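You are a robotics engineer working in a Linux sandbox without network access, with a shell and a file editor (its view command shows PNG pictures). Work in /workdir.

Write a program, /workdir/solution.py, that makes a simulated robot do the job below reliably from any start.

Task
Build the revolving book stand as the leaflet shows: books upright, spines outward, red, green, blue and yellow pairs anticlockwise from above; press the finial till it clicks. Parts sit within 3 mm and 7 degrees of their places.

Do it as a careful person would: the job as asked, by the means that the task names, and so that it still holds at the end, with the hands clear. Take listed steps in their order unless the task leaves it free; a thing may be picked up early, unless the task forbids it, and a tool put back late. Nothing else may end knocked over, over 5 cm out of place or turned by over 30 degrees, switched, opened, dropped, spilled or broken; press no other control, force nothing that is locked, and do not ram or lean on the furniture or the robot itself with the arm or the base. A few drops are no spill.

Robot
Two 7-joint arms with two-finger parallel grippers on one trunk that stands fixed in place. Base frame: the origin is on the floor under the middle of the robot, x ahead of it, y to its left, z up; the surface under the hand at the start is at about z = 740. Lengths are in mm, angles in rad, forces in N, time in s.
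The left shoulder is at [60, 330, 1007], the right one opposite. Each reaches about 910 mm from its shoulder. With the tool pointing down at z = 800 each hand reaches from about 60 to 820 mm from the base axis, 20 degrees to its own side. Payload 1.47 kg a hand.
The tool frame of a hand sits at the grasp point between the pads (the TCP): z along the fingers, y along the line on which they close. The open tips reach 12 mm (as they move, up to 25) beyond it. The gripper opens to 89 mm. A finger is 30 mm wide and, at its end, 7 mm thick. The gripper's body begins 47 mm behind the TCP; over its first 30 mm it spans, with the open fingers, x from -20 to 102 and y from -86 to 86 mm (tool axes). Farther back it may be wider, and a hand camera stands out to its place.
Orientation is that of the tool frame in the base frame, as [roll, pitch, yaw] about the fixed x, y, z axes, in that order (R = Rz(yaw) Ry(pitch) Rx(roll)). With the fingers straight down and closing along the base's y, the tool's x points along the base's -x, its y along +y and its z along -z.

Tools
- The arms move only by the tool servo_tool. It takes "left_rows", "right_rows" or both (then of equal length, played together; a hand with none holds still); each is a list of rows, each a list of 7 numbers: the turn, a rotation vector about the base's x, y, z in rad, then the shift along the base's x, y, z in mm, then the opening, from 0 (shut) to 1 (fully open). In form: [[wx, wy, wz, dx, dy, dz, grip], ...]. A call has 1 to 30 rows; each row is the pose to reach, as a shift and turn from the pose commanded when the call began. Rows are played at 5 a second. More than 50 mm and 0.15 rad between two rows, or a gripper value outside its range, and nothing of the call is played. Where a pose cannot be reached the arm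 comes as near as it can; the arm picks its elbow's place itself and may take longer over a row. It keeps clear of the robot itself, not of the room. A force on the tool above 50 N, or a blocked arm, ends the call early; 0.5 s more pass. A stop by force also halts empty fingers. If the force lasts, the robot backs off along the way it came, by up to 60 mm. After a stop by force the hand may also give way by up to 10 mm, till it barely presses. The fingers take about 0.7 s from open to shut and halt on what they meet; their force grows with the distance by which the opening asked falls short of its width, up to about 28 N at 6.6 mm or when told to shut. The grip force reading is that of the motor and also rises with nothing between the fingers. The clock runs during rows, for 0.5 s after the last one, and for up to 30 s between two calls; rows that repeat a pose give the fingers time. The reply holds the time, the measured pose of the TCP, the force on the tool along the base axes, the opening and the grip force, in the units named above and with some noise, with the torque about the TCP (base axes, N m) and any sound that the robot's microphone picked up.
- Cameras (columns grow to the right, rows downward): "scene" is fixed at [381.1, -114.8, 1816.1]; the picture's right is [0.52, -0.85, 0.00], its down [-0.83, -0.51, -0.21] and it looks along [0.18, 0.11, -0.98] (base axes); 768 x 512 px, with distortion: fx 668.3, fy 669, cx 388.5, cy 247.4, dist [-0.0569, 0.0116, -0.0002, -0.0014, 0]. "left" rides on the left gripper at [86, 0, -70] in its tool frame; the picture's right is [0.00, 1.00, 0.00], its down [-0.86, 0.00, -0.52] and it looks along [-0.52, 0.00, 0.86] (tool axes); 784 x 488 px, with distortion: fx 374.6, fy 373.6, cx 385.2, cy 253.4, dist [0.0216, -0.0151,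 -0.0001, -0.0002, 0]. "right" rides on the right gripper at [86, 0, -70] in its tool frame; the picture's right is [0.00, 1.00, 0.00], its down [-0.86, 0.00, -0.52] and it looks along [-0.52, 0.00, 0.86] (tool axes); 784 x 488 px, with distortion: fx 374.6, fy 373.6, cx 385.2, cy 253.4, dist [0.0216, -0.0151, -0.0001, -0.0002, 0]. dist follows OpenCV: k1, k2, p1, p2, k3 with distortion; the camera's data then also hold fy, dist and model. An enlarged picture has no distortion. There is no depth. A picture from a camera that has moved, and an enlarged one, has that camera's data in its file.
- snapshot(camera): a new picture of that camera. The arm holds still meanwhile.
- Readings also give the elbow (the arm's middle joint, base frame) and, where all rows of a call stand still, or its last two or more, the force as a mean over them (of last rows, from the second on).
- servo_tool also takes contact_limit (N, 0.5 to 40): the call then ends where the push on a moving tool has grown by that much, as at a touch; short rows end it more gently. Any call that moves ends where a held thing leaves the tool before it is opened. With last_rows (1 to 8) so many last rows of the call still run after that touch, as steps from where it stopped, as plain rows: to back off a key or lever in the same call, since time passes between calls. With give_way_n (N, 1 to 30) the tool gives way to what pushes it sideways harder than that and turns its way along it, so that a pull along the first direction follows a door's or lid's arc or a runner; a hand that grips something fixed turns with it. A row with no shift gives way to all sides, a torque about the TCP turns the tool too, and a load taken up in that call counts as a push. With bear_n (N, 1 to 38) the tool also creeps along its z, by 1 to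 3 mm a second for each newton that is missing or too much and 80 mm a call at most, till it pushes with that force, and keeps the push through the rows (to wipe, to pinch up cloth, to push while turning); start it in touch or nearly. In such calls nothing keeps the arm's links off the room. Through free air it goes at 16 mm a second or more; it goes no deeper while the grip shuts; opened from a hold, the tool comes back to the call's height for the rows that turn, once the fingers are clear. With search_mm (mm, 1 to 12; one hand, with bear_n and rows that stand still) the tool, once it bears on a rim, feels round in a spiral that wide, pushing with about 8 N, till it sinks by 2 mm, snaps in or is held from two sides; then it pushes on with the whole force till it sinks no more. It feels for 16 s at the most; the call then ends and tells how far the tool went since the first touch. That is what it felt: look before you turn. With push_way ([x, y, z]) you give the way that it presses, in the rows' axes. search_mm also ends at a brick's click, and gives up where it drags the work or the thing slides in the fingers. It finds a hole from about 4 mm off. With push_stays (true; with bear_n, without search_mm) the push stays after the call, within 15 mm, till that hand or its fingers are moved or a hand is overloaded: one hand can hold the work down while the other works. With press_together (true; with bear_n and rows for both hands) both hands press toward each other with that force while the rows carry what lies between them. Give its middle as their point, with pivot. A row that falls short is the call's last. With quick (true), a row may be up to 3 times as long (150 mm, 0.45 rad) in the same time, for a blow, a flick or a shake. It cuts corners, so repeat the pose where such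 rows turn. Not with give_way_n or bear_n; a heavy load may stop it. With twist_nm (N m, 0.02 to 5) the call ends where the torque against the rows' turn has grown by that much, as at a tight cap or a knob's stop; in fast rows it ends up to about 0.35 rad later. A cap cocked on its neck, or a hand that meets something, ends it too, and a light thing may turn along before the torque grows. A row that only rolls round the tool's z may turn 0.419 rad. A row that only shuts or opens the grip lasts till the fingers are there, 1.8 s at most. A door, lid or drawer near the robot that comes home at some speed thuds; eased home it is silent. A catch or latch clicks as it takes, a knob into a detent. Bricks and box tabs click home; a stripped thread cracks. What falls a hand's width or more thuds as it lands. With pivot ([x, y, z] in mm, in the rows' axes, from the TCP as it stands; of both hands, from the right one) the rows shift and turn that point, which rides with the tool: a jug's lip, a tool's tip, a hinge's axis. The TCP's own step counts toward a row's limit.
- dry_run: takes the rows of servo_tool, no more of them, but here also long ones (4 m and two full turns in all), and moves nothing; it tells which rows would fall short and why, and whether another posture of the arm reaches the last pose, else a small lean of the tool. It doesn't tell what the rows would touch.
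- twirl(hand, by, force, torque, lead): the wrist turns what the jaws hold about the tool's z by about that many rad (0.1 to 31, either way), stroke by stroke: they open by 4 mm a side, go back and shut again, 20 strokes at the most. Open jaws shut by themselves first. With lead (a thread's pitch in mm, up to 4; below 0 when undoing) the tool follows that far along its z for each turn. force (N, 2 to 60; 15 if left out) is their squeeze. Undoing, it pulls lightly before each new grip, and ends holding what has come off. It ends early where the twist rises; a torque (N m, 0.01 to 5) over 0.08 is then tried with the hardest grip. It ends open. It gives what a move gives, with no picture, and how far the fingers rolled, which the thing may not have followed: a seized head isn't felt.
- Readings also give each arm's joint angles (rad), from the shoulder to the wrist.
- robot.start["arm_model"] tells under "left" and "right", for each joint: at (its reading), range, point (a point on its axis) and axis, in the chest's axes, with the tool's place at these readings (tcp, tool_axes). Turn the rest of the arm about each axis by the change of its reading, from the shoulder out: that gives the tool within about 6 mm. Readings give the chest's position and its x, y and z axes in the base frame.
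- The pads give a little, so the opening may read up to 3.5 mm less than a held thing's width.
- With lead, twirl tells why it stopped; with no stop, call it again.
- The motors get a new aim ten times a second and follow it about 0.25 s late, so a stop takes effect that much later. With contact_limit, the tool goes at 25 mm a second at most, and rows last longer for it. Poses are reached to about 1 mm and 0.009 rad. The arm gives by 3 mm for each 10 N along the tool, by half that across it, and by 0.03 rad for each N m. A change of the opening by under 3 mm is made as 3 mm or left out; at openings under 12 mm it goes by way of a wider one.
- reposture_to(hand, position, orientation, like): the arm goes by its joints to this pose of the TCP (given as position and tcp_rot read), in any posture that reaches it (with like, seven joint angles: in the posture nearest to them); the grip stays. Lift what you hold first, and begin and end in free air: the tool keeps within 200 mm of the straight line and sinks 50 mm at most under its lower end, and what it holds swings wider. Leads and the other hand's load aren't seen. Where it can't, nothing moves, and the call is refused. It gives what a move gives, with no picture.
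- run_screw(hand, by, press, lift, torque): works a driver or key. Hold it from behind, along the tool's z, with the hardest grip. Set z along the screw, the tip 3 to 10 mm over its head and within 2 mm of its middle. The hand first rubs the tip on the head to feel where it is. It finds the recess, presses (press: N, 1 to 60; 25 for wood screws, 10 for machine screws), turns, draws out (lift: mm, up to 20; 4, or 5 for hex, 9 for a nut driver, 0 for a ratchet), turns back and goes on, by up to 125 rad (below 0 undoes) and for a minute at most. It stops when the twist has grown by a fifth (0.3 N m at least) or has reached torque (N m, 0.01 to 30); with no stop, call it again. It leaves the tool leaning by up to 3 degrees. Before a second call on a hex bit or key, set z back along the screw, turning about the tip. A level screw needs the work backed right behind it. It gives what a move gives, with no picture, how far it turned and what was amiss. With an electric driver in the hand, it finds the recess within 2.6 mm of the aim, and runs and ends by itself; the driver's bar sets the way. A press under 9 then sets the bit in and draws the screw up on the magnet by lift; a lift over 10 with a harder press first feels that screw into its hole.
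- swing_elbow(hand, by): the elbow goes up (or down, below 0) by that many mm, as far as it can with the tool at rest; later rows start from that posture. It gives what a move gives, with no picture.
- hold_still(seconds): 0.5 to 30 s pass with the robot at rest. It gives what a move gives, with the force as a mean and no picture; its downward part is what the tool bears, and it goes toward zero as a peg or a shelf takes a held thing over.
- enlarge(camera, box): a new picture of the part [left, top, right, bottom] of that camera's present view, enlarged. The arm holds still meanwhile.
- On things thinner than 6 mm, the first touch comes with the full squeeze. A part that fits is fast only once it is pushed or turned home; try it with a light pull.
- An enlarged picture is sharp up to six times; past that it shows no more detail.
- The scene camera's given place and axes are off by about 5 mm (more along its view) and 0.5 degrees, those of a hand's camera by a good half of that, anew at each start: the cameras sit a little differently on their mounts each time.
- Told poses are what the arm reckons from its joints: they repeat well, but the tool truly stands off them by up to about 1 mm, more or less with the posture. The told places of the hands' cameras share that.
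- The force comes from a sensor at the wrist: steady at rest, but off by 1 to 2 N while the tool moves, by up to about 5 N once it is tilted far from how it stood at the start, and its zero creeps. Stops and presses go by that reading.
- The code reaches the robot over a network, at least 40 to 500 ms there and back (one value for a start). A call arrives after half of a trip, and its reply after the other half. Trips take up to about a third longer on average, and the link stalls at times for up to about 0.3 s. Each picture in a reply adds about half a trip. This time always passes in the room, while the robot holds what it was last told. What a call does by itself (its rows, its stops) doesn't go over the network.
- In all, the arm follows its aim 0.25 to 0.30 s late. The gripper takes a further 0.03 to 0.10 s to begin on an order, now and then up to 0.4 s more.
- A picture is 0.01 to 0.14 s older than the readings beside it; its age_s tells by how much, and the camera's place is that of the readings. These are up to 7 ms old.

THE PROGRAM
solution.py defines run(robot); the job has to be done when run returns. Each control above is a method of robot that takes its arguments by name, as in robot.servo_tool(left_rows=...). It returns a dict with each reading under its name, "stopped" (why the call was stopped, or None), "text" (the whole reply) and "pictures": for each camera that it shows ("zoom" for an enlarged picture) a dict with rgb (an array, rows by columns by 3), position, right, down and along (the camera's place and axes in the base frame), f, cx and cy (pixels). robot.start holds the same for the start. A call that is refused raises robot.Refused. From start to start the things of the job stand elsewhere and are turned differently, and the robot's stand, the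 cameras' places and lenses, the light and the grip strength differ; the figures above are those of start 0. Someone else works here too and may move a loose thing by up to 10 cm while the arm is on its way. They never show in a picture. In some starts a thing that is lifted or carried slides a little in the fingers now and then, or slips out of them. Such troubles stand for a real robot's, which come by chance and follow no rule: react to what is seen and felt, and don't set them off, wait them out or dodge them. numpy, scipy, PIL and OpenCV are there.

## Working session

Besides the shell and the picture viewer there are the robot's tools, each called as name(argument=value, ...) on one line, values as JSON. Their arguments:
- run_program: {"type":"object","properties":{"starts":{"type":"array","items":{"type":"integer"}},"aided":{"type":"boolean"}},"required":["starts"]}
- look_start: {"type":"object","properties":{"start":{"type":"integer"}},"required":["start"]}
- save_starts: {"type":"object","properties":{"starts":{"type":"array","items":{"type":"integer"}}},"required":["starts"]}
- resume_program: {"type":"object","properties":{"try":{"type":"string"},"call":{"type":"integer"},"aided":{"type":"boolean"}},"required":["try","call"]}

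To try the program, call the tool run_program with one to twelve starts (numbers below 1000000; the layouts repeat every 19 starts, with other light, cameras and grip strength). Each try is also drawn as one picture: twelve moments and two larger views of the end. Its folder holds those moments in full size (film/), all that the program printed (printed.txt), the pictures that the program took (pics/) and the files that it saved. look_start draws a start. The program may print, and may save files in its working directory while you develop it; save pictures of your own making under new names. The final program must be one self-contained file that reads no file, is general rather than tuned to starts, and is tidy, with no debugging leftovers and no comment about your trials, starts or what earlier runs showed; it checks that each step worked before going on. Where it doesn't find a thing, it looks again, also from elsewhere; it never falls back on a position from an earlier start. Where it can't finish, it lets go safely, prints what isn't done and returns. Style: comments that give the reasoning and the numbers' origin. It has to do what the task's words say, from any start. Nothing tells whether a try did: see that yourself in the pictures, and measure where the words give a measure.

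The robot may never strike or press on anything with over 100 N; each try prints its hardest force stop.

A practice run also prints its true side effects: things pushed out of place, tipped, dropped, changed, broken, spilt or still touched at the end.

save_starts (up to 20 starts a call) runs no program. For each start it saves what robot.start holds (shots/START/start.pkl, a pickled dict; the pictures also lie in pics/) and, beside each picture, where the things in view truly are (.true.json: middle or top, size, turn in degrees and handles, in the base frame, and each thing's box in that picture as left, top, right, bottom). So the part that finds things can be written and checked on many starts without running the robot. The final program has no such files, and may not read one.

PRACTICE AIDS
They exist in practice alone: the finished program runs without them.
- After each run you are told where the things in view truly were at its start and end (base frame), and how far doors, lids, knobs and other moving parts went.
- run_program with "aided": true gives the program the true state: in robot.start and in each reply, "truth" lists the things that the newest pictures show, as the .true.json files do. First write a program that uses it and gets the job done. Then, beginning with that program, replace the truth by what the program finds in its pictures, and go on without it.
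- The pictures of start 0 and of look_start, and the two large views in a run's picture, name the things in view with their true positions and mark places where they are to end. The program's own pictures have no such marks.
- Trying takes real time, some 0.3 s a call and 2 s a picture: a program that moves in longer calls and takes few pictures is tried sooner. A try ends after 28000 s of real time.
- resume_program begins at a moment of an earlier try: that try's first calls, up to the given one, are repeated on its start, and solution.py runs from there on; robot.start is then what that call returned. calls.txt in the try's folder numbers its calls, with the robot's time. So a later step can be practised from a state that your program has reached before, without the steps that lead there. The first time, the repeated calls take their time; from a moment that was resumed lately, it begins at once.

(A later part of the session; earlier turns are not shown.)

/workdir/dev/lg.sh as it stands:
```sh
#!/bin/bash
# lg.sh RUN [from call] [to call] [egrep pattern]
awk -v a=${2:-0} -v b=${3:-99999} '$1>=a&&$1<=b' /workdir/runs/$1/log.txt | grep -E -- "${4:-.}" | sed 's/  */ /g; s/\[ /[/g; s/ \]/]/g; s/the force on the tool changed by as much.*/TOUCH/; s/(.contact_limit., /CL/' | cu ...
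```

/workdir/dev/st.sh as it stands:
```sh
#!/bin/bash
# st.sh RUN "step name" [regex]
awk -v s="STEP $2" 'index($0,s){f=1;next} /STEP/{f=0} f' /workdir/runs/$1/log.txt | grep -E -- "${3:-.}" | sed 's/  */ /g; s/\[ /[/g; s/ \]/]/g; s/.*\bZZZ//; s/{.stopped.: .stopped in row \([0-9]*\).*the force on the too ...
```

```bash
cd /workdir && sed -n 110,520p src/40_job.py
```

```text
        """A loose part of a kind: one that has fallen beside the stand, where it may be in the way,
        or else the easiest."""
        found = self.loose_ones(shape, cover)
        if not found:
            raise Trouble(f"no {Thing(shape, None, cover)} is in sight")
        return max(found, key=lambda thing: (norm((thing.middle - self.spindle)[:2]) < 150, ease(thing)))

    def arrived(self, shape, goal, cover=None, within=(3, 3, 4)):
        """A loose part that is at its place already, as when it slipped on the last stretch."""
        self.hints.append(Thing(shape, goal))
        return next((thing for thing in self.loose_ones(shape, cover) if thing.pose.R[2, 2] > 0.995
                     and (abs(goal.inverse()(thing.pose.p)) < within).all()), None)

    def leave(self, hand, goal):
        """Lets go, and looks whether the part sits within 3 mm of its place."""
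        thing = hand.thing
        hand.release()
        hand.rise(CROSSING + 30 * (thing.shape is TOP_DECK))
        thing.pose = goal
        for aside, least in ((0, SEEN), (45, FAINT)):
            if aside:
                hand.go(hand.beside(hand.aim, aside))
            fit = self.fit(thing, [hand.look(thing.cloud)], 0.5, 0.5, 0.015, 0.015)
            if fit.support > least and norm(fit.pose.p - goal.p) < 3:
                thing.pose = fit.pose
                return
        raise Trouble(f"the {thing} does not sit in its place")

    def build_in(self, thing, seat=None):
        self.loose.remove(thing)
        self.built.append(thing)
        thing.seat = seat

    def look_over(self):
        for hand in (self.right, self.left):
            if not self.overviews[hand.side]:
                self.survey(hand)
        self.calibrate_on(self.left, self.wanted(LOWER_DECK))
        self.loose = [thing for thing in self.loose if thing.shape is LOWER_DECK or thing.shape in PARTS_OF["right"]]
        self.review(self.left)

    def set_up_right(self):
        self.calibrate_on(self.right, self.deck)
        self.loose = [thing for thing in self.loose if thing.shape in PARTS_OF["left"]]
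        self.survey(self.right)

    # ----- Parts that go over the spindle -----

    def site_foot(self):
        """The foot stays where it is if both arms reach all round it, nothing tall is near and it
        does not hem the finial in; else it goes to the nearest bare spot where that holds."""
        foot = self.wanted(FOOT)
        places, bare = self.spots(foot)
        places = np.vstack([foot.pose.p, places[bare > 76]])
        tall = self.obstacles(foot)
        lack = (np.maximum(135 - distances(places, tall[tall[:, 2] > DECK_SEAT + 8]), 0)
                + np.maximum(distances(places, SHOULDER["left"][None]) - 610, 0)
                + np.maximum(distances(places, SHOULDER["right"][None]) - 540, 0))
        for finial in self.loose_ones(FINIAL):
            if not self.rate_grasps(self.left, any_grasps(finial), self.obstacles(finial), 3):
                lack += np.maximum(115 - distances(places, finial.middle[None]), 0)
        best = np.argmin(lack + 0.02 * distances(places, places[:1]) + 5 * (np.arange(len(places)) > 0))
        if best:
            self.take(self.left, foot)
            self.set_down(self.left, upright(places[best], foot.pose.yaw))
            for ring in self.loose_ones(RING):
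                if norm(ring.pose.p - places[0]) < 30:
                    ring.pose = ring.pose.shifted(places[best] - places[0])

    def see_foot(self, hand, yaw, aside):
        """Finds the spindle, with the load held so far aside as not to hide the foot."""
        foot = self.wanted(FOOT)
        hand.travel(hand.beside(hand.holding_at(upright(at_height(self.spindle, CROSSING), yaw)), aside))
        fit = self.fit(foot, [hand.look(foot.cloud)], 2.5, 0, 0, 0, upright(self.spindle))
        if fit.support < SEEN:
            self.loose.remove(foot)
            raise Trouble("the foot is not where it was")
        foot.pose = fit.pose

    def thread(self, hand, yaw, z):
        """Lowers the load over the spindle, whose tip is a lead-in of 2 mm, to the height z."""
        thing, offset = hand.thing, np.zeros(3)
        hand.travel(hand.holding_at(upright(at_height(self.spindle, SPINDLE_TOP + 18), yaw)))
        for count in range(12):
            if count % 3 == 0:
                self.see_load(hand)
                if thing.shape is FINIAL:
                    self.see_deck(hand)
            hand.settle(upright(at_height(self.spindle + offset, SPINDLE_TOP + 2.5), yaw))
            before = thing.pose.p
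            if self.put(hand, z, 5):
                return
            offset = next_offset(count + 1, offset, thing.pose.p - before, 1.0)
            hand.go(hand.aim.shifted(UP * (SPINDLE_TOP + 8 - thing.pose.p[2])), speed=60)
        raise Trouble(f"the {thing} does not go down the spindle")

    def fit_ring(self):
        self.site_foot()
        hand, height = self.left, TABLE + FOOT_HEIGHT
        if not self.arrived(RING, upright(at_height(self.spindle, height)), within=6):
            ring = self.wanted(RING)
            self.take(hand, ring)
            self.see_foot(hand, ring.pose.yaw, 0)
            # The spindle nears the palm 68 mm down; from there the ring slides the rest by itself.
            self.thread(hand, ring.pose.yaw, SPINDLE_TOP - 66)
            self.leave(hand, upright(at_height(self.spindle, height)))

    def fit_lower_deck(self):
        hand, foot, deck = self.left, self.wanted(FOOT), self.wanted(LOWER_DECK)
        if not self.arrived(LOWER_DECK, upright(at_height(self.spindle, DECK_SEAT))):
            self.fit_ring()
            # The stand would cover, or bar the gripper from, a finial that lies close by.
            finial = self.wanted(FINIAL)
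            if norm((finial.middle - self.spindle)[:2]) < 175:
                self.take(hand, finial, any_grasps)
                self.set_aside(hand)
            self.take(hand, deck)
            self.see_foot(hand, 0.0, 175)
            self.thread(hand, 0.0, DECK_SEAT)
            self.leave(hand, upright(at_height(self.spindle, DECK_SEAT)))
        self.deck = deck
        self.loose = [thing for thing in self.loose if thing.shape not in (FOOT, RING, LOWER_DECK)]
        self.built = [foot, Thing(RING, foot.pose.shifted(UP * FOOT_HEIGHT)), deck]

    def fit_top_deck(self):
        hand, top = self.left, self.wanted(TOP_DECK)
        if not self.arrived(TOP_DECK, upright(at_height(self.spindle, TOP_SEAT), self.deck.pose.yaw)):
            # The top deck will hide the stand, so this hand measures it beforehand.
            hand.travel(tool_pose(at_height(self.spindle, 980), hand.bearing(self.spindle)), opening=FULL_OPENING)
            self.see_deck(hand)
            self.take(hand, top)
            yaw = top.pose.yaw + wrap(self.deck.pose.yaw - top.pose.yaw, PI / 2)
            self.thread(hand, yaw, TOP_SEAT)
            self.leave(hand, upright(at_height(self.spindle, TOP_SEAT), yaw))
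        for thing in self.built:
            thing.seat = top.pose.inverse() @ thing.pose
        self.build_in(top)
        self.deck = top

    def fit_finial(self):
        hand, goal = self.left, upright(at_height(self.spindle, FINIAL_SEAT))
        if any(finial.top < SPINDLE_TOP + 8 for finial in self.loose_ones(FINIAL)) or not self.see_finial(hand, goal):
            self.take(hand, self.wanted(FINIAL))
            hand.clicked = False
            # A tilted hand clears the top deck only across the middle of a side.
            yaws = self.deck.pose.yaw - heading_of(hand.holding_at(goal)) + np.arange(4) * PI / 2
            self.thread(hand, self.easiest(hand, [upright(goal.p + UP * 20, yaw) for yaw in yaws]).yaw, SPINDLE_TOP - 7)
            hand.release(50)
            if not self.see_finial(hand, goal):
                raise Trouble("the finial is not on the spindle")
        self.press_finial(hand)
        if not (hand.clicked and self.see_finial(hand, goal)):
            raise Trouble("the finial has not clicked home")

    def see_finial(self, hand, goal):
        """Goes above the spindle; True if the finial stands on it."""
        hand.rise(SPINDLE_TOP + 45)
        hand.travel(tool_pose(at_height(goal.p, SPINDLE_TOP + 70), hand.bearing(goal.p)), opening=50)
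        return best_fit(FINIAL, goal, [hand.look(goal(FINIAL.cloud))], np.array([1, 1, 2, 0.02, 0.02, 0])).support > 0.6

    def press_finial(self, hand):
        """Presses with the shut fingertips, about 4 N harder at each step, until the click is heard.
        The arm bends sideways under the push, so it is steered not to drag the stand along."""
        hand.set_opening(0)
        above, idle = hand.aim, hand.force
        hand.feel(above.shifted(-UP * 18), 25, 4)
        hand.feel(above.shifted(-UP * 32), 7, 4)
        for _ in range(16):
            push = hand.force - idle
            if hand.clicked or push[2] > 37:
                break
            hand.play(hand.leg(hand.aim, hand.aim.shifted(at_height(0.15 * push, -2)), 4))
        hand.go(above, speed=60)

    # ----- Parts that stand on the lower deck -----

    def see_deck(self, hand):
        view = hand.look(self.deck.cloud)
        if not self.see_stand([view]):
            raise Trouble("the stand is not where it was")
        return view

    def easiest(self, hand, goals):
        """Of like goals the one with room for the hand, the camera outward and the wrist at ease."""
        points, rated = self.obstacles(hand.thing), []
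        for goal in goals:
            tool, outward = hand.holding_at(goal), at_height(goal.p - self.spindle, 0)
            rated.append((min(hand.room(points, tool, hand.grasp.opening), 10) - 0.3 * hand.strain(tool)
                          - tool.R[2, 2] * tool.R[:, 0] @ outward / (norm(outward) + 1), tool))
        return hand.best_of(rated, 5) @ hand.held

    def carry(self, hand, goal):
        """Brings the load above its place on the deck. It goes low and round the stand, on the side
        away from the table's edge, so as not to be carried over the work."""
        end = hand.lifted(hand.holding_at(goal), POST_TIPS + 12)
        start, goal = (complex(*(pose.p - self.spindle)[:2]) for pose in (hand.aim, end))
        if abs(start) < 160 or max(hand.aim.R[2, 2], end.R[2, 2]) > -0.99:
            return hand.travel(end)
        tops = [thing.top for thing in self.others(hand.thing, *self.built)]
        hand.rise(max([TRAY + 70] + tops + [TRAY + shape.size[2] for shape, _ in self.missing()]) + 14)
        first, last = np.angle(start), np.angle(goal)
        if abs(last - first) > 3.4 and abs(last) > 2.4:
            last = first + wrap(last - first)
        # The way meets and leaves a circle of 160 mm round the spindle along its tangents.
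        last = np.clip(first, last - 0.9, last + 0.9)
        first += np.clip(last - first, *np.arccos(160 / abs(start)) * np.array([-1, 1]))
        via = [at_height(self.spindle + 160 * turn_z(angle)[:, 0], hand.aim.p[2])
               for angle in np.linspace(first, last, 8)]
        high = Pose(at_height(via[-1], max(end.p[2], hand.aim.p[2])), end.R)
        hand.go(high, via)
        hand.ease()
        hand.go(end)

    def plug(self, hand, shape, seat, turns, within):
        """Sets a partition or post into its 9 mm deep socket. Sliding it about would only turn the
        deck along, so after a miss it is lifted and tried again a little to one side."""
        thing = self.arrived(shape, self.deck.pose @ seat)
        if not thing:
            thing = self.wanted(shape)
            self.take(hand, thing)
            seat = self.deck.pose.inverse() @ self.easiest(
                hand, [self.deck.pose @ seat @ upright([0, 0, 0], 2 * PI * k / turns) for k in range(turns)])
            self.carry(hand, self.deck.pose @ seat)
            self.see_load(hand)
            self.see_deck(hand)
            offset, pitch = np.zeros(3), 0.33 if hand.aim.R[2, 2] < -0.99 else 0.8
            for count in range(24):
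                if count % 3 == 0:
                    hand.go(hand.holding_at(self.deck.pose @ seat.shifted(at_height(0.1 * seat.p, 26))), speed=120)
                    self.see_load(hand)
                    self.see_deck(hand)
                goal = self.deck.pose @ seat
                hand.settle(goal.shifted(UP * 11 + offset), within)
                before = thing.pose.p
                if self.put(hand, goal.p[2], 7 if count else 4):
                    break
                offset = next_offset(count + 1, offset, thing.pose.p - before, pitch)
                hand.go(hand.aim.shifted(UP * (goal.p[2] + 12 - thing.pose.p[2])))
            else:
                raise Trouble(f"the {thing} does not go into the deck")
            self.leave(hand, goal)
        self.build_in(thing, seat)

    def fit_partition(self, side):
        self.plug(self.left, PARTITION, on_side(side, PARTITION_SEAT), 2, 0.35)

    def right_partition(self, side):
        """A partition has so much play in its slot that a jolt can leave it leaning by 4 degrees, its
        middle 3 mm off. The fingers, closed almost onto its top, set it upright again."""
        hand, name = self.left, f"partition {side + 1}"
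        thing = [thing for thing in self.built if thing.shape is PARTITION][side]
        heading = min((0, PI), key=lambda heading: hand.strain(top_grasp(thing, heading)))
        for _ in range(3):
            hand.travel(hand.lifted(top_grasp(thing, heading)), opening=26)
            view = self.see_deck(hand)
            fit = max((self.fit(thing, [view], 0.4, 0.3, 0.008, 0.01, nudged(thing.pose, [0, 0, 0, lean, 0, 0], 4.5 * UP))
                       for lean in (0, -0.07, 0.07)), key=lambda fit: fit.support)
            if fit.support > SEEN and fit.pose.angle_to(thing.pose) < 0.035:
                return
            # The tips stay 3 mm above the books.
            if hand.feel(top_grasp(thing, heading, higher=19), 25, 4):
                raise Trouble(f"the fingers met something on their way to {name}")
            hand.set_opening(6.5)
            hand.set_opening(26)
        self.flaws[name] = f"{name} does not stand upright"

    def fit_post(self, side):
        self.plug(self.right, POST, on_side(side, POST_SEAT), 16, 0.6)

    def fit_book(self, name, cover, seat):
        """Brings a book to its seat; if one is there already, sees that it has not been disturbed."""
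        hand = self.right
        for book in [thing for thing in self.built if thing.cover and norm(thing.seat.p - seat.p) < 12]:
            self.built.remove(book)
            self.loose.append(book)
        book = self.arrived(BOOK, self.deck.pose @ seat @ Pose([12, 0, 0]), cover, (20, 5, 4))
        if not book or book.pose.angle_to(self.deck.pose @ seat) > 0.25:
            book = self.wanted(BOOK, cover, lambda book: max(
                [-99] + [worth for worth, _ in self.rate_grasps(hand, book_grasps(book), self.obstacles(book))]))
            self.take(hand, book)
            self.shelve(hand, seat @ Pose([BOOK_OUT, 0, 0]))
        off = self.push_book(hand, book, seat)
        self.flaws.pop(name, None)
        if norm(off.p) > 3 or abs(off.yaw) > np.radians(7):
            self.flaws[name] = f"{name} stands {norm(off.p):.1f} mm and {abs(np.degrees(off.yaw)):.0f} degrees off"
        self.build_in(book, seat @ off)

    def shelve(self, hand, seat):
        """Stands the book in the hand on the deck. It comes down leaning 2 degrees outward, onto the
        deck's edge, so that it settles inward when let go and cannot rock off."""
        self.hints.append(Thing(BOOK, self.deck.pose @ seat))
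        seat = nudged(seat, [0, 0, 0, 0, 0.035, 0], BOOK.middle)
        self.carry(hand, self.deck.pose @ seat)
        self.see_load(hand)
        self.see_deck(hand)
        hand.settle(self.deck.pose @ seat.shifted(UP * 92), 1.0)
        if hand.feel(hand.holding_at(self.deck.pose @ seat.shifted(UP * 16)), 25, 4):
            raise Trouble(f"the {hand.thing} met something on its way down")
        self.see_load(hand)
        self.see_deck(hand)
        goal = self.deck.pose @ seat
        for _ in range(4):
            hand.settle(goal.shifted(UP * 5))
            hand.lower(goal.p[2], 3)
            # A book that has sagged in the fingers meanwhile leans the wrong way.
            self.see_load(hand)
            if hand.thing.pose.p[2] < goal.p[2] + 3 and hand.thing.pose.angle_to(goal) < 0.035:
                hand.release(30)
                return hand.go(hand.aim.shifted(goal.R[:, 0] * 8 + UP * 22), speed=60)
        raise Trouble(f"the {hand.thing} does not go down onto the deck")

    def see_book(self, hand, book, seat):
        """How a book on the deck stands against its seat."""
        was = self.deck.pose.inverse() @ book.pose
        view = self.see_deck(hand)
        guess = self.deck.pose @ upright(at_height(was.p, PLATE), was.yaw)
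        fit = self.fit(book, [view], 1.2, 0.2, 0.004, 0.03, guess)
        if fit.support < 0.65:
            fit = max(fit, self.fit(book, [view], 4, 0.2, 0.004, 0.06, guess), key=lambda fit: fit.support)
        if fit.support < SEEN:
            raise Trouble(f"the {book} does not stand on the deck")
        book.pose = fit.pose
        if spine_evidence(book, [view], self.others(book)) < -0.4:
            book.pose = book.pose @ BOOK_REVERSED
            raise Trouble(f"the {book} stands with its spine inward")
        return (self.deck.pose @ seat).inverse() @ book.pose

    def push_book(self, hand, book, seat):
        """Pushes a book home by its spine, 14 mm above the deck so that it cannot tip. The sides
        of the two fingertips, a little apart, keep it square. Returns how it then stands."""
        opening = 12.0
        tips = tool_pose([25, 0, 14], 0.0, -0.14) @ Pose([15, 0, -tip_reach(opening)])
        hand.travel(hand.lifted(self.deck.pose @ seat @ tips), opening=opening)
        off = self.see_book(hand, book, seat)
        for _ in range(4):
            if off.p[0] < 1.5:
                break
            # The spine follows about half of the tips' sideways travel. A book that needs much
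            # steering is pushed halfway, and looked at again.
            goal, aside = self.deck.pose @ seat, off([25, 0, 0])[1]
            out = 12 if off.p[0] > 17 and (abs(aside) > 0.9 or abs(off.yaw) > 0.017) else 0.5
            start = goal @ Pose([off.p[0] + 4, aside, 0]) @ tips
            hand.go(hand.lifted(start, POST_TIPS))
            if hand.feel(start, 25, 5):
                raise Trouble(f"the fingers met something on their way to the {book}")
            hand.feel(goal @ Pose([out, aside - np.clip(1.8 * aside, -4, 4), 0]) @ tips, 15, 6)
            book.pose = goal @ Pose([goal.inverse()((hand.pose @ tips.inverse()).p)[0], 0, 0])
            hand.go(hand.aim.shifted(goal.R[:, 0] * 8), speed=60)
            hand.rise()
            off = self.see_book(hand, book, seat)
        if off.p[0] > 3:
            raise Trouble(f"the {book} does not go home")
        return off


def run(robot):
    job = Job(robot)
    job.work(job.steps())
```

```bash
cd /workdir && export OMP_NUM_THREADS=1 OPENBLAS_NUM_THREADS=1; cat dev/ov.py | head -40; for r in runs/027_* runs/031_*; do n=$(basename $r); for k in 1 2 3 4; do W=150 dev/st.sh $n "checking partition $k" 'ser +1 ' | awk -v n="$n p$k" 'NR%2==1{print n, $0}' | cut -c1-130; done; done; ls runs/031_start116/pics | tail -5
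```

```text
"""ov.py RUN cols size fit[:viewpos]...  (or vN for a plain view) -> dev/a.png"""
from off import *
D=Dump(sys.argv[1]); out=[];lab=[]; size=int(sys.argv[3])
for a in sys.argv[4:]:
    if a[0]=='v': v=D.view(int(a[1:])); out.append(cv2.resize(v.rgb,None,fx=size/488,fy=size/488,interpolation=cv2.INTER_AREA)); lab.append(a); continue
    f=D.fits[int(a.split(':')[0])]; vs=f['views'] if ':' not in a else [f['views'][int(a.split(':')[1])]]
    for i in vs: out.append(crop(D.view(i),SH[f['shape']],Pose(*f['pose']),size)); lab.append('%s v%d %.2f'%(a,i,f['support']))
mont(out,'/workdir/dev/a.png',int(sys.argv[2]),1,lab)
027_start87 p2 878 1325 . l ser 1 [0. 0. 0.] -> [469.7,-30.0,878.4] F [0.5,-0.5,-1.4] o 6.00 j357 [0.26 -0.11 -0.71] 
027_start89 p2 726 1214 . l ser 1 [0. 0. 0.] -> [490.2,-73.2,878.4] F [1.0,0.3,-0.2] o 5.90 j357 [0.46 -0.26 -0.62] 
027_start89 p2 732 1224 . l ser 1 [0. 0. 0.] -> [490.2,-73.7,879.6] F [0.7,0.2,-0.2] o 5.90 j357 [0.47 -0.26 -0.63] 
027_start90 p2 804 1471 . l ser 1 [0. 0. 0.] -> [473.3,-86.0,878.0] F [-0.5,-0.9,-0.1] o 5.90 j357 [0.4 -0.22 -0.61] 
027_start92 p2 706 990 . l ser 1 [0. 0. 0.] -> [490.9,4.2,877.8] F [0.5,0.3,-0.2] o 6.00 j357 [0.16 -0.06 -0.85] 
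027_start93 p1 718 1016 . l ser 1 [0. 0. 0.] -> [533.5,-100.6,877.3] F [-0.7,-0.2,-0.6] o 6.10 j357 [0.53 -0.38 0.96] 
027_start93 p3 730 1033 . l ser 1 [0. 0. 0.] -> [445.7,-74.5,879.3] F [-0.2,-0.1,0.1] o 6.10 j357 [0.22 -0.1 0.89] 
027_start94 p1 733 1317 . l ser 1 [0. 0. 0.] -> [552.4,-95.2,877.3] F [0.3,-0.1,-0.3] o 6.10 j357 [0.4 -0.29 0.87] 
031_start115 p3 711 1100 . l ser 1 [0. 0. 0.] -> [331.9,-158.7,878.9] F [0.4,0.0,-0.3] o 6.10 j357 [0.05 -0.02 1.1] 
031_start116 p1 845 1224 . l ser 1 [0. 0. 0.] -> [533.0,-56.4,879.4] F [-0.8,0.3,3.5] o 13.60 j357 [0.33 -0.2 0.82] 
031_start116 p1 851 1237 . l ser 1 [0. 0. 0.] -> [532.3,-54.8,878.5] F [-1.2,0.3,3.3] o 13.60 j357 [0.31 -0.19 0.84] 
031_start116 p1 857 1250 . l ser 1 [0. 0. 0.] -> [532.8,-53.9,879.4] F [-0.2,0.0,2.9] o 13.30 j357 [0.3 -0.19 0.87] 
031_start116 p3 865 1264 . l ser 1 [0. 0. 0.] -> [442.8,-33.9,877.2] F [-0.4,0.5,0.2] o 7.10 j357 [0.38 -0.14 0.96] 
031_start119 p3 767 1300 . l ser 1 [0. 0. 0.] -> [403.2,-112.5,878.6] F [0.3,-0.1,0.0] o 6.00 j357 [0.25 -0.12 1.05] 
031_start119 p3 773 1310 . l ser 1 [0. 0. 0.] -> [403.3,-112.7,879.6] F [0.1,-0.2,0.0] o 6.00 j357 [0.25 -0.12 1.06] 
031_start121 p2 757 1230 . l ser 1 [0. 0. 0.] -> [491.1,-67.4,878.1] F [0.7,1.2,0.9] o 5.90 j357 [0.35 -0.2 -0.68] 
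975_zoom.png
984_zoom.json
984_zoom.png
997_zoom.json
997_zoom.png
```

```bash
cd /workdir/dev && export OMP_NUM_THREADS=1 OPENBLAS_NUM_THREADS=1; python3 ov.py 031_start116 2 500 730 738 v221 v223; grep -n "def tip_reach" -A8 ../src/*.py | cut -c1-150; grep -n "def top_grasp" -A10 ../src/*.py | cut -c1-170;  grep -n "def set_opening" -A16 ../src/*.py | cut -c1-170; grep -n "^PARTITION\b\|^BOOK\b" -A2 ../src/12*.py
```

```text
../src/10_base.py:117:def tip_reach(opening):
../src/10_base.py-118-    """How far the tips stand beyond the TCP: they swing on 55 mm links, from 25 mm at an
../src/10_base.py-119-    opening of 18 mm to 12 mm when fully open."""
../src/10_base.py-120-    return np.sqrt(55.0 ** 2 - ((opening - 18.0) / 2) ** 2) - 30.0
../src/25_grasp.py:23:def top_grasp(thing, heading, along=0.0, higher=0.0):
../src/25_grasp.py-24-    """Fingers down along a standing thing; `heading` and `along` count from its own x."""
../src/25_grasp.py-25-    width, opening, tips = GRIPS[thing.shape]
../src/25_grasp.py-26-    return Grasp(thing.pose @ tool_pose([along, 0, tips + higher + tip_reach(width)], heading),
../src/25_grasp.py-27-                 width, opening, cost=higher)
../src/25_grasp.py-28-
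../src/25_grasp.py-29-
../src/25_grasp.py-30-def plain_grasps(thing):
../src/25_grasp.py-31-    ways = 24 if isinstance(thing.shape, Turned) else 4 if thing.shape in (LOWER_DECK, TOP_DECK) else 2
../src/25_grasp.py-32-    return [top_grasp(thing, 2 * PI * k / ways) for k in range(ways) if thing.stands]
../src/25_grasp.py-33-
../src/20_hand.py:176:    def set_opening(self, opening):
../src/20_hand.py-177-        self.asked_opening = min(opening, FULL_OPENING)
../src/20_hand.py-178-        self.play([self.aim])
../src/20_hand.py-179-
../src/20_hand.py-180-    def lifted(self, tool, level=CROSSING):
../src/20_hand.py-181-        """The pose raised till fingers, camera and load are above a level."""
../src/20_hand.py-182-        low = lowest(tool, finger_boxes(18) + BODY_BOXES)
../src/20_hand.py-183-        if self.thing:
../src/20_hand.py-184-            low = min(low, self.thing.at(tool @ self.held).bottom)
../src/20_hand.py-185-        return tool.shifted(UP * max(level - low, 0))
../src/20_hand.py-186-
../src/20_hand.py-187-    def rise(self, level=CROSSING):
../src/20_hand.py-188-        if self.lifted(self.aim, level).p[2] > self.aim.p[2] + 1:
../src/20_hand.py-189-            self.go(self.lifted(self.aim, level))
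../src/20_hand.py-190-
../src/20_hand.py-191-    def travel(self, tool, opening=None):
../src/20_hand.py-192-        """Up, across and down."""
127:PARTITION = Shape("partition", "pale", [box_edges(PARTITION_BOX, 5)], [PARTITION_BOX])
128-POST = Turned("post", "wood",
129-              [(0, 2), (4, 3.9), (8, 3.9), (8.01, 6.7), (17, 6.7), (19, 4.8), (22, 6.3), (26, 4.6), (42, 6.2),
--
137:BOOK = Shape("book", "white", [
138-    *[line((-25, y, z), (23, y, z), 8) for y in (-12.05, 12.05) for z in (0.3, 70.1)],
139-    *[line((-23, y, 69.2), (21, y, 69.2), 14) for y in (-9.85, 9.85)],
```

View /workdir/dev/a.png

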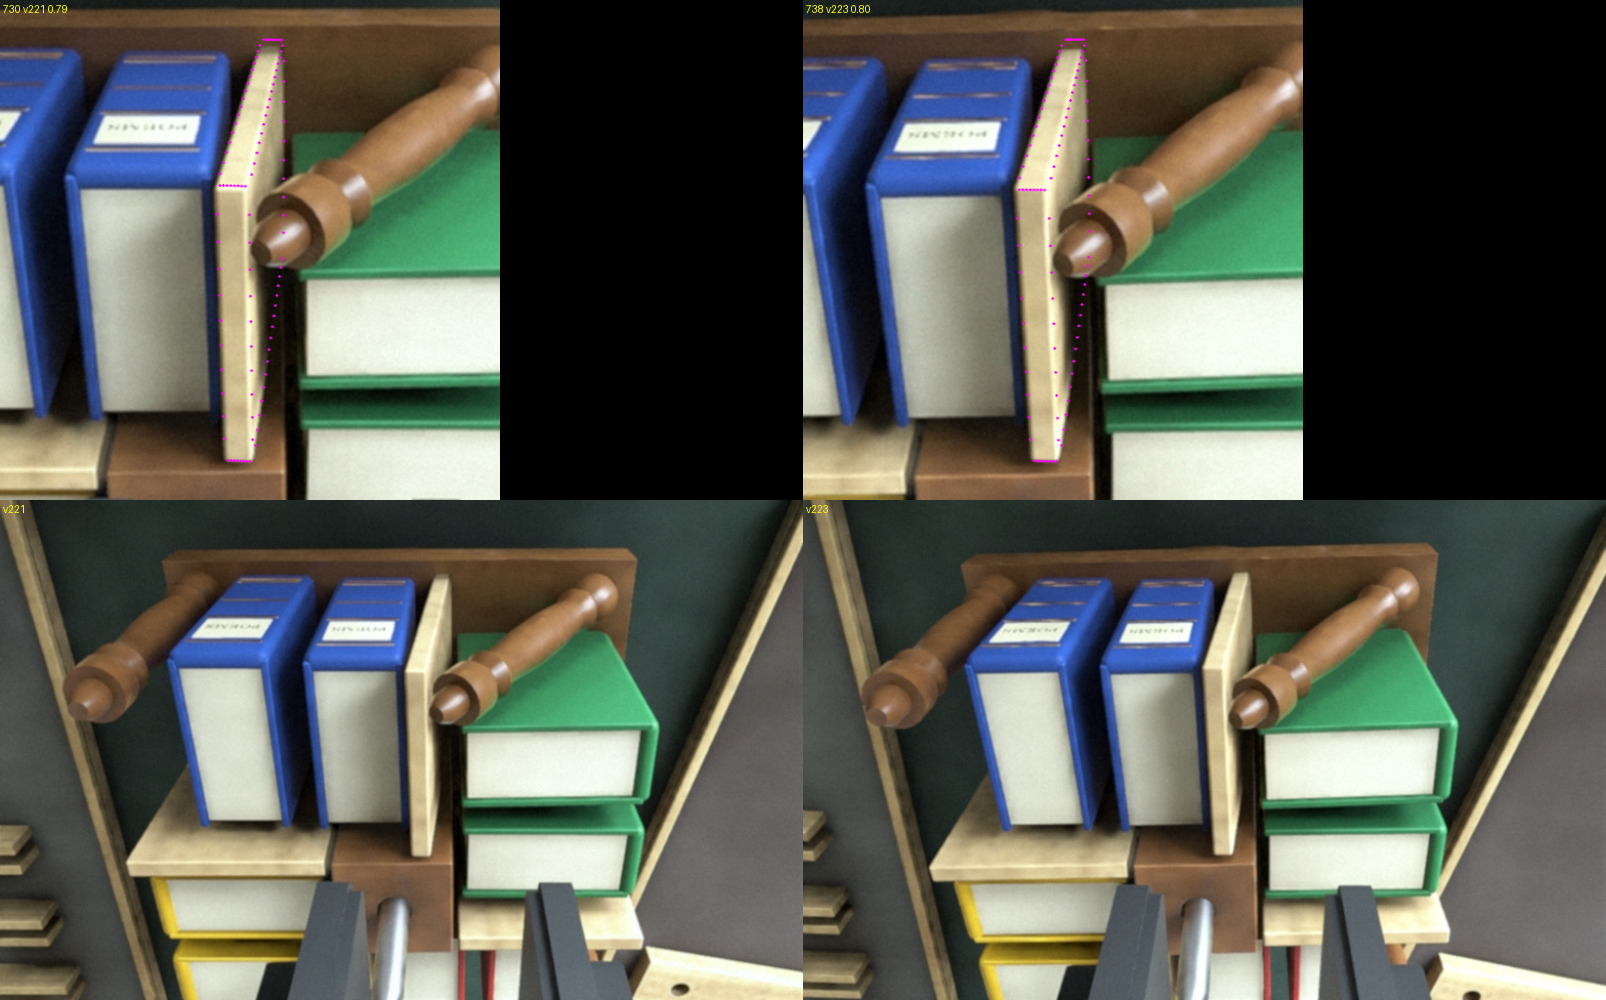

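```bash
cd /workdir; W=170 dev/lg.sh 031_start116 0 9999 'STEP|PRINT' | tr '\n' ';' | cut -c1-2000; echo; W=170 dev/st.sh 031_start116 "post 4" 'fit#|LOWER|SETTLE|PICK|ser' | tail -22
```

```text
0 0 STEP looking the kit over;52 110 STEP the foot;52 110 STEP the bearing ring;77 157 STEP the lower deck;103 193 STEP setting up the right camera;134 237 STEP partition 1;218 340 STEP partition 2;257 384 STEP partition 3;284 418 STEP partition 4;310 449 STEP post 1;337 482 STEP post 2;363 512 STEP post 3;391 547 STEP post 4;418 578 STEP red book 1;455 626 STEP red book 2;492 676 STEP green book 1;530 730 STEP green book 2;590 817 STEP blue book 1;604 834 PRINT blue book 1, attempt 1: the blue book slipped out of the fingers;685 980 STEP blue book 2;699 998 PRINT blue book 2, attempt 1: the blue book slipped out of the fingers;743 1078 STEP yellow book 1;780 1126 STEP yellow book 2;822 1181 STEP checking yellow book 2;824 1183 STEP checking yellow book 1;826 1184 STEP checking blue book 2;828 1188 STEP checking blue book 1;830 1189 STEP checking green book 2;832 1193 STEP checking green book 1;834 1194 STEP checking red book 2;837 1202 STEP checking red book 1;839 1204 STEP checking partition 1;858 1251 STEP checking partition 2;861 1255 STEP checking partition 3;869 1268 STEP checking partition 4;872 1272 STEP the top deck;898 1304 STEP the finial;941 1363 PRINT Not right: partition 1 does not stand upright;

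407 567 fit#328 post [106] s=0.32 [554.89 -111.54 869.45] yaw -23.74 lean [-0.41 0.28] step [2.34 0. -2.08] [-0. 0.49 -0.]
407 567 fit#329 post [106] s=0.32 [553.82 -111.04 866.42] yaw -23.75 lean [-1.22 0.63] step [0.02 -0. -0.03] [0. 0.03 0.]
407 567 fit#330 post [106] s=0.76 [552.21 -110.41 881.78] yaw -23.74 lean [-0.16 0.17] step [-0.16 -0. 0.22] [0. -0.05 0.]
407 567 fit#331 post [106] s=0.64 [552.47 -110.33 882.3] yaw -23.74 lean [-0.03 -0.03] step [0. 0.01 -0.] [0.13 0. 0.]
408 567 fit#332 lower deck [107] s=0.89 [488.7 -43.92 765.72] yaw -1.58 lean [-0.05 0.06] step [0.17 0.19 0.07] [0.12 0. -0.21]
409 569 . r ser 5 [5.9 -6.7 -83.7] -> [557.8,-117.5,893.2] F [0.0,0.4,0.6] o 12.70 j357 [0.04 -0.01 0.83] 
410 569 fit#333 post [108] s=0.80 [557.32 -117.2 798.52] yaw -24.24 lean [0.12 0.06] step [-0.02 0. -0.05] [0. -0.02 -0.]
410 569 fit#334 post [108] s=0.84 [557.37 -117.22 798.09] yaw -24.24 lean [-0.19 0.2] step [-0.42 -0. -0.48] [0. -0.36 0.]
410 569 fit#335 post [108] s=0.28 [557.54 -117.28 789.64] yaw -24.24 lean [-0.32 0.26] step [-0.43 0. 0.3] [-0. -0.07 -0.]
410 569 fit#336 post [108] s=0.32 [559.44 -118.13 786.3] yaw -24.24 lean [0.11 0.07] step [2.28 0. -1.91] [-0. 0.46 -0.]
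410 569 fit#337 post [108] s=0.20 [558.17 -117.55 783.28] yaw -24.24 lean [-0.5 0.34] step [-0.02 0. -0.01] [-0. 0.01 -0.]
410 569 fit#338 post [108] s=0.66 [557.37 -117.08 798.52] yaw -24.24 lean [0.09 -0.] step [-0. 0.03 -0.] [0.07 0. -0.]
411 569 fit#339 lower deck [109] s=0.99 [488.33 -43.85 765.62] yaw -1.61 lean [-0.13 -0.03] step [-0.44 -0.02 -0.1] [0.09 -0.08 -0.03]
412 571 . r ser 2 [-6.8 6.5 -15.] -> [551.2,-110.5,878.6] F [0.1,0.4,0.6] o 12.70 j357 [0.05 -0.02 0.85] 
413 572 . r ser 1 [0.4 -0.1 0.] -> [551.3,-110.6,878.7] F [0.0,0.7,0.5] o 12.70 j357 [0.05 -0.02 0.85] 
413 572 SETTLE [-0.43 -0.2 0.14] yaw -0.07 lean [0.09 0.14]
414 574 . r ser 6 [0. 0. -7.1] CL4) -> [551.9,-110.7,871.4] F [0.0,0.2,0.3] o 12.70 j357 [0.05 -0.02 0.85] 
415 576 . r ser 6 [0. 0. -7.8] CL4) -> [552.6,-110.1,867.2] F [0.0,0.1,1.8] o 12.70 j357 [0.05 -0.02 0.85] TOUCH r6
415 576 LOWER post None [552.08 -110.17 772.36] 772.72
416 577 . r ser 1 [0. 0. 0.] -> [552.2,-111.1,867.1] F [0.1,0.4,0.7] o 27.60 j357 [0.04 -0.02 0.85] 
417 578 . r ser 3 [0. 0. 78.9] -> [552.5,-110.9,946.3] F [0.4,0.1,0.6] o 27.60 j357 [0.05 -0.01 0.85] 
418 578 fit#340 post [110] s=0.73 [552.77 -110.15 772.3] yaw -24.11 lean [-0.01 -0.02] step [1.08 1.04 -0.42] [-0.06 0.1 -0.]
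```

View /workdir/runs/031_start116/film.png

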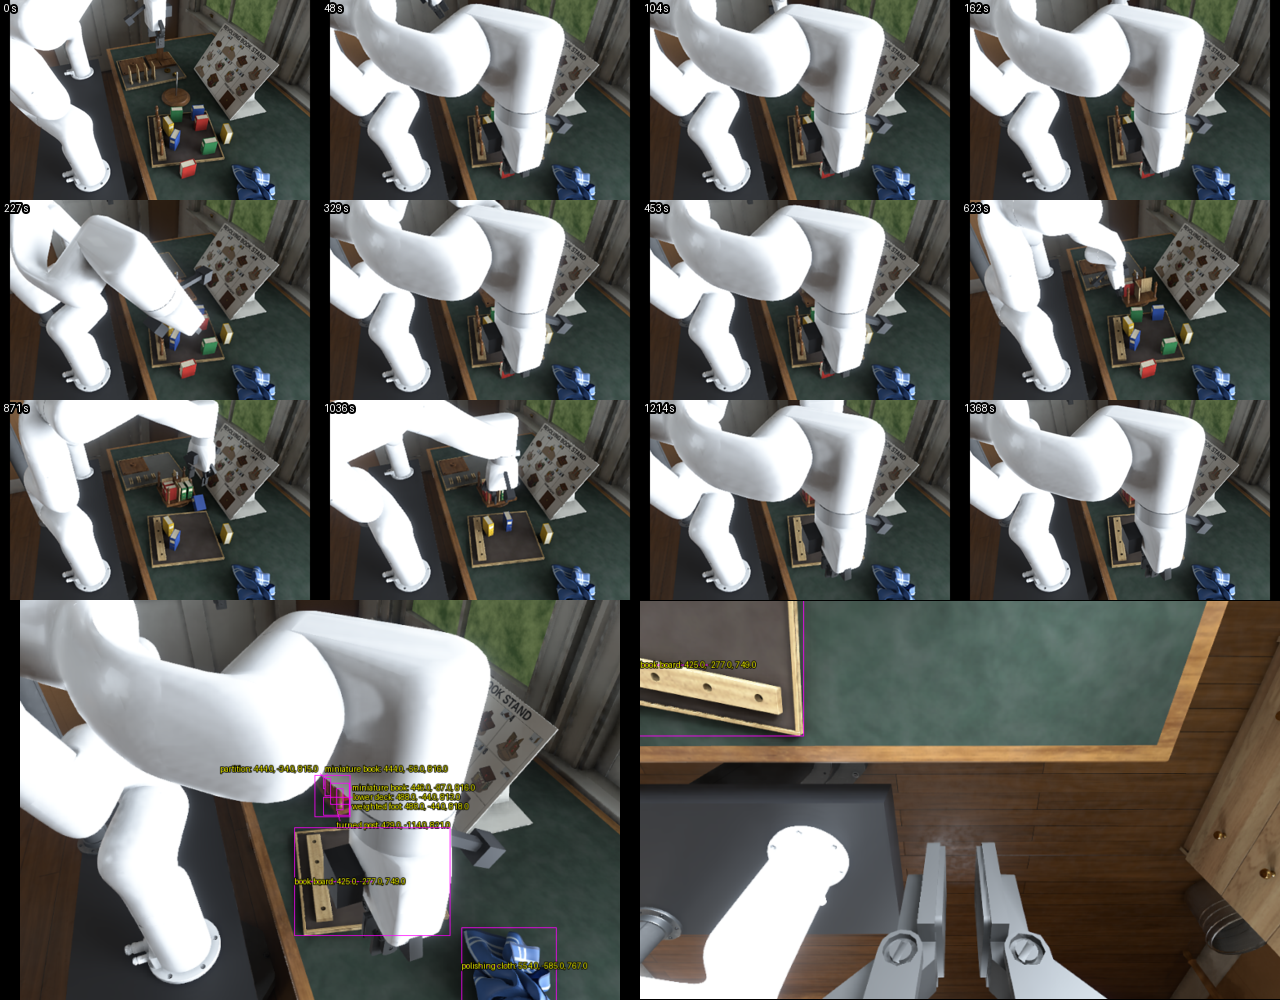

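```bash
cd /workdir; W=150 dev/lg.sh 031_start116 586 745 'PICK|PRINT|STEP|lower deck|thud|click|sound' | cut -c1-150 | head -50; W=170 dev/lg.sh 031_start116 598 608 ' ser '
```

```text
590 817 fit#460 lower deck [153] s=0.96 [488.59 -43.45 765.96] yaw 0.31 lean [-0.29 -0.46] step [0.27 -0.22 0.19] [-0.01 -0.19 0.3]
590 817 STEP blue book 1
595 823 PICK blue book [521.1 -208.66 748.] yaw 165.97 lean [-0. -0.] up [-0. -0. 1.] bottom 748.00 grasp [502.18 -203.93 824.92] yaw 165.97 lean [0. 
604 834 PRINT blue book 1, attempt 1: the blue book slipped out of the fingers
613 847 fit#467 lower deck [157, 158, 159, 160] s=0.76 [488.79 -43.73 765.91] yaw 0.41 lean [-0.08 -0.24] step [0.38 -0.1 -0.05] [-0.22 0.21 0.1]
619 877 PICK blue book [556.99 -174.56 753.01] yaw -167.52 lean [3.69 52.16] up [0.15 0.78 0.61] bottom 740.00 grasp [564.52 -152.75 808.64] yaw -88.1
654 942 PICK blue book [423.92 -502.73 740.] yaw 59.31 lean [0. 0.] up [-0. -0. 1.] bottom 740.00 grasp [433.87 -485.96 816.92] yaw -120.69 lean [-0. 
666 955 fit#523 lower deck [169] s=0.89 [488.54 -43.53 765.61] yaw 0.49 lean [-0.16 -0.18] step [-0.32 0.25 -0.3] [-0.07 -0.08 0.08]
670 960 fit#530 lower deck [171] s=0.94 [488.37 -44.01 765.45] yaw 0.52 lean [-0.13 -0.27] step [-0.14 -0.55 -0.16] [0.09 0.04 0.03]
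679 970 fit#537 lower deck [173] s=0.87 [488.46 -43.77 765.38] yaw 0.46 lean [-0.09 -0.21] step [0.12 0.28 -0.07] [-0.05 0.04 -0.06]
685 980 fit#539 lower deck [174] s=0.79 [487.87 -43.99 765.17] yaw 0.71 lean [0.06 -0.19] step [-0.47 -0.2 -0.21] [-0.02 0.15 0.25]
685 980 STEP blue book 2
690 986 PICK blue book [377.04 -310.48 748.] yaw -133.32 lean [0. 0.] up [0. -0. 1.] bottom 748.00 grasp [363.66 -324.67 824.92] yaw -133.32 lean [-0.
699 998 PRINT blue book 2, attempt 1: the blue book slipped out of the fingers
708 1010 fit#546 lower deck [178, 179, 180, 181] s=0.94 [488.68 -43.57 766.55] yaw 0.65 lean [-0.15 -0.37] step [0.64 0.26 1.37] [0.18 -0.21 -0.06]
713 1039 PICK blue book [459.55 -240.7 748.] yaw -96.72 lean [-0. -0.] up [-0. 0. 1.] bottom 748.00 grasp [457.27 -260.07 824.92] yaw 83.28 lean [0. 0
725 1052 fit#633 lower deck [186] s=0.88 [488.73 -43.45 766.42] yaw 0.67 lean [-0.15 -0.39] step [0.04 0.09 -0.13] [0.03 -0. 0.02]
729 1058 fit#640 lower deck [188] s=0.91 [488.44 -43.55 766.1] yaw 0.59 lean [-0.03 -0.42] step [-0.18 -0.12 -0.32] [0.02 0.12 -0.08]
737 1067 fit#647 lower deck [190] s=0.92 [488.41 -43.31 765.54] yaw 0.46 lean [0.2 -0.44] step [0.17 0.21 -0.56] [0.03 0.23 -0.12]
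743 1078 fit#649 lower deck [191] s=0.98 [487.93 -43.64 765.75] yaw 0.72 lean [0.19 -0.49] step [-0.51 -0.37 0.21] [0.05 -0.02 0.26]
743 1078 STEP yellow book 1
598 827 . r ser 1 [0. 0. 0.] -> [502.0, -204.5, 825.1] F [-0.2, 0.5, 0.2] o 23.90 j357 [-0.19 0.05 0.48] 
600 828 . r ser 2 [-0. -0. 4.] -> [502.3, -204.4, 828.8] F [0.3, 0.9, -0.7] o 23.90 j357 [-0.19 0.05 0.48] 
601 829 . r ser 2 [-0. -0. 8.] -> [502.1, -204.3, 837.0] F [0.0, 0.2, -0.7] o 23.90 j357 [-0.19 0.05 0.49] 
602 830 . r ser 3 [-0. -0. 16.] -> [502.4, -203.8, 852.7] F [0.2, 0.4, -0.4] o 23.90 j357 [-0.19 0.04 0.5] 
603 832 . r ser 3 [0. 0. 59.1] -> [502.1, -203.6, 912.0] F [0.1, 0.4, -0.7] o 23.90 j357 [-0.18 0.01 0.52] 
604 834 . r ser 20 [95.5 43.4 17.7] -> [557.9, -188.4, 912.0] F [0.0, 0.8, -0.2] o 0.00 j357 [-0.1 0.03 -0.77] {'stopped': 'stopped in row 10 (right hand): the held thing
605 835 . r ser 2 [0. 0. 34.4] -> [557.8, -188.1, 946.7] F [0.2, 0.3, -0.3] o 0.00 j357 [-0.1 0.03 -0.76] 
606 838 . r ser 10 [-25.8 30.5 13.6] -> [531.8, -157.4, 959.5] F [0.1, 0.9, -0.1] o 88.70 j357 [0.02 -0. -1.92] 
608 841 . r ser 12 [55.3 -3.5 0.] -> [587.8, -161.6, 959.8] F [0.1, 0.6, -0.1] o 88.70 j357 [-0.1 0.03 -0.45] 
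```

```bash
cd /workdir/dev && export OMP_NUM_THREADS=1 OPENBLAS_NUM_THREADS=1; python3 ov.py 031_start116 3 300 v153 v157 v158 v161 v162 v163 v169 v173 v190; cd ..;  W=190 dev/lg.sh 031_start116 613 640 ' ser |PICK|repos'
```

```text
614 871 . r ser 20 [-9.8 43.5 -9.7] -> [520.5, -174.6, 950.2] F [0.3, 0.6, -0.3] o 58.90 j357 [-0.18 0.01 -0.08] 
615 874 . r ser 10 [-4.4 19.6 -4.3] -> [516.1, -154.7, 945.5] F [0.3, 0.6, -0.3] o 58.90 j357 [-0.1 0.01 -1.26] 
617 876 . r ser 3 [45.2 1.8 0.] -> [561.4, -153.2, 945.8] F [0.5, 0.9, 0.2] o 58.90 j357 [-0.11 0.03 -1.29] 
618 877 . r ser 4 [-0. 0.1 -93.8] -> [561.0, -152.4, 852.2] F [0.0, 0.8, 0.3] o 58.90 j357 [-0.09 0.04 -1.3] 
619 877 PICK blue book [556.99 -174.56 753.01] yaw -167.52 lean [3.69 52.16] up [0.15 0.78 0.61] bottom 740.00 grasp [564.52 -152.75 808.64] yaw -88.11 lean [-8.42 -0.28] w 50.00 room 6.73 c
620 880 . r ser 3 [7.9 -0. -12.] -> [568.8, -152.4, 839.7] F [0.1, 0.7, 0.5] o 58.90 j357 [-0.08 0.09 -1.33] 
621 882 . r ser 7 [-4.6 -0.2 -31.4] CL5) -> [564.7, -153.0, 809.3] F [0.2, 1.0, 0.3] o 58.90 j357 [-0.11 0.12 -1.35] 
622 883 . r ser 1 [0. 0. 0.] -> [564.7, -153.0, 809.3] F [0.2, 0.7, 0.3] o 49.90 j357 [-0.11 0.11 -1.35] 
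624 884 . r ser 2 [0.6 0. 4.] -> [565.7, -152.4, 813.0] F [0.0, 0.6, -0.5] o 49.90 j357 [-0.11 0.11 -1.35] 
625 886 . r ser 2 [1.2 0. 8.] -> [566.5, -153.0, 820.4] F [0.1, 1.1, -0.6] o 49.90 j357 [-0.11 0.11 -1.35] 
626 887 . r ser 3 [2.4 0.1 16.] -> [568.9, -152.4, 836.9] F [-0.2, 0.9, -0.6] o 49.90 j357 [-0.11 0.1 -1.35] 
628 889 . r ser 5 [0. 0. 154.4] -> [569.1, -152.7, 991.4] F [0.1, 0.8, -0.6] o 49.90 j357 [-0.1 0.07 -1.31] 
629 893 . r ser 18 [-172.2 -333.1 -16.9] -> [396.4, -485.9, 974.6] F [0.0, 0.8, -0.8] o 49.90 j357 [0.29 0.4 -0.11] 
631 900 . r ser 20 [0. 0. -98.1] CL6) -> [396.9, -485.3, 875.9] F [0.5, 1.2, -0.7] o 49.90 j357 [1.19 2.6 -1.92] 
632 903 . r ser 12 [0. 0. -58.9] CL6) -> [396.4, -485.7, 817.6] F [0.0, 1.1, -0.5] o 49.90 j357 [1.55 2.88 -2.06] 
633 904 . r ser 2 [0. 0. -2.] -> [396.7, -485.7, 815.2] F [-0.1, 1.1, -0.4] o 49.90 j357 [1.57 2.88 -2.06] 
634 906 . r ser 7 [0. 0. -9.] CL3) -> [396.9, -485.7, 806.3] F [0.1, 0.8, -0.6] o 49.90 j357 [1.63 2.92 -2.07] 
635 907 . r ser 2 [0. 0. -8.9] CL6) -> [396.7, -486.0, 797.5] F [0.4, 0.8, -0.5] o 49.90 j357 [1.69 2.95 -2.08] 
636 909 . r ser 6 [0. 0. -8.1] CL3) -> [396.8, -485.8, 792.4] F [0.0, 0.9, 0.3] o 49.90 j357 [1.72 2.97 -2.08] {'stopped': "stopped in row 6 (right hand): TOUCH
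637 910 . r ser 1 [0. 0. 0.] -> [396.8, -485.8, 792.4] F [0.0, 0.9, 0.0] o 59.20 j357 [1.72 2.97 -2.08] 
638 911 . r ser 4 [0. 0. 30.] -> [396.9, -485.4, 822.4] F [0.1, 1.1, -0.3] o 59.20 j357 [1.53 2.85 -2.03] 
639 913 . r ser 4 [0. 0. 125.8] -> [396.9, -485.5, 947.9] F [0.1, 1.2, 0.0] o 59.20 j357 [0.7 2.19 -1.68] 
```

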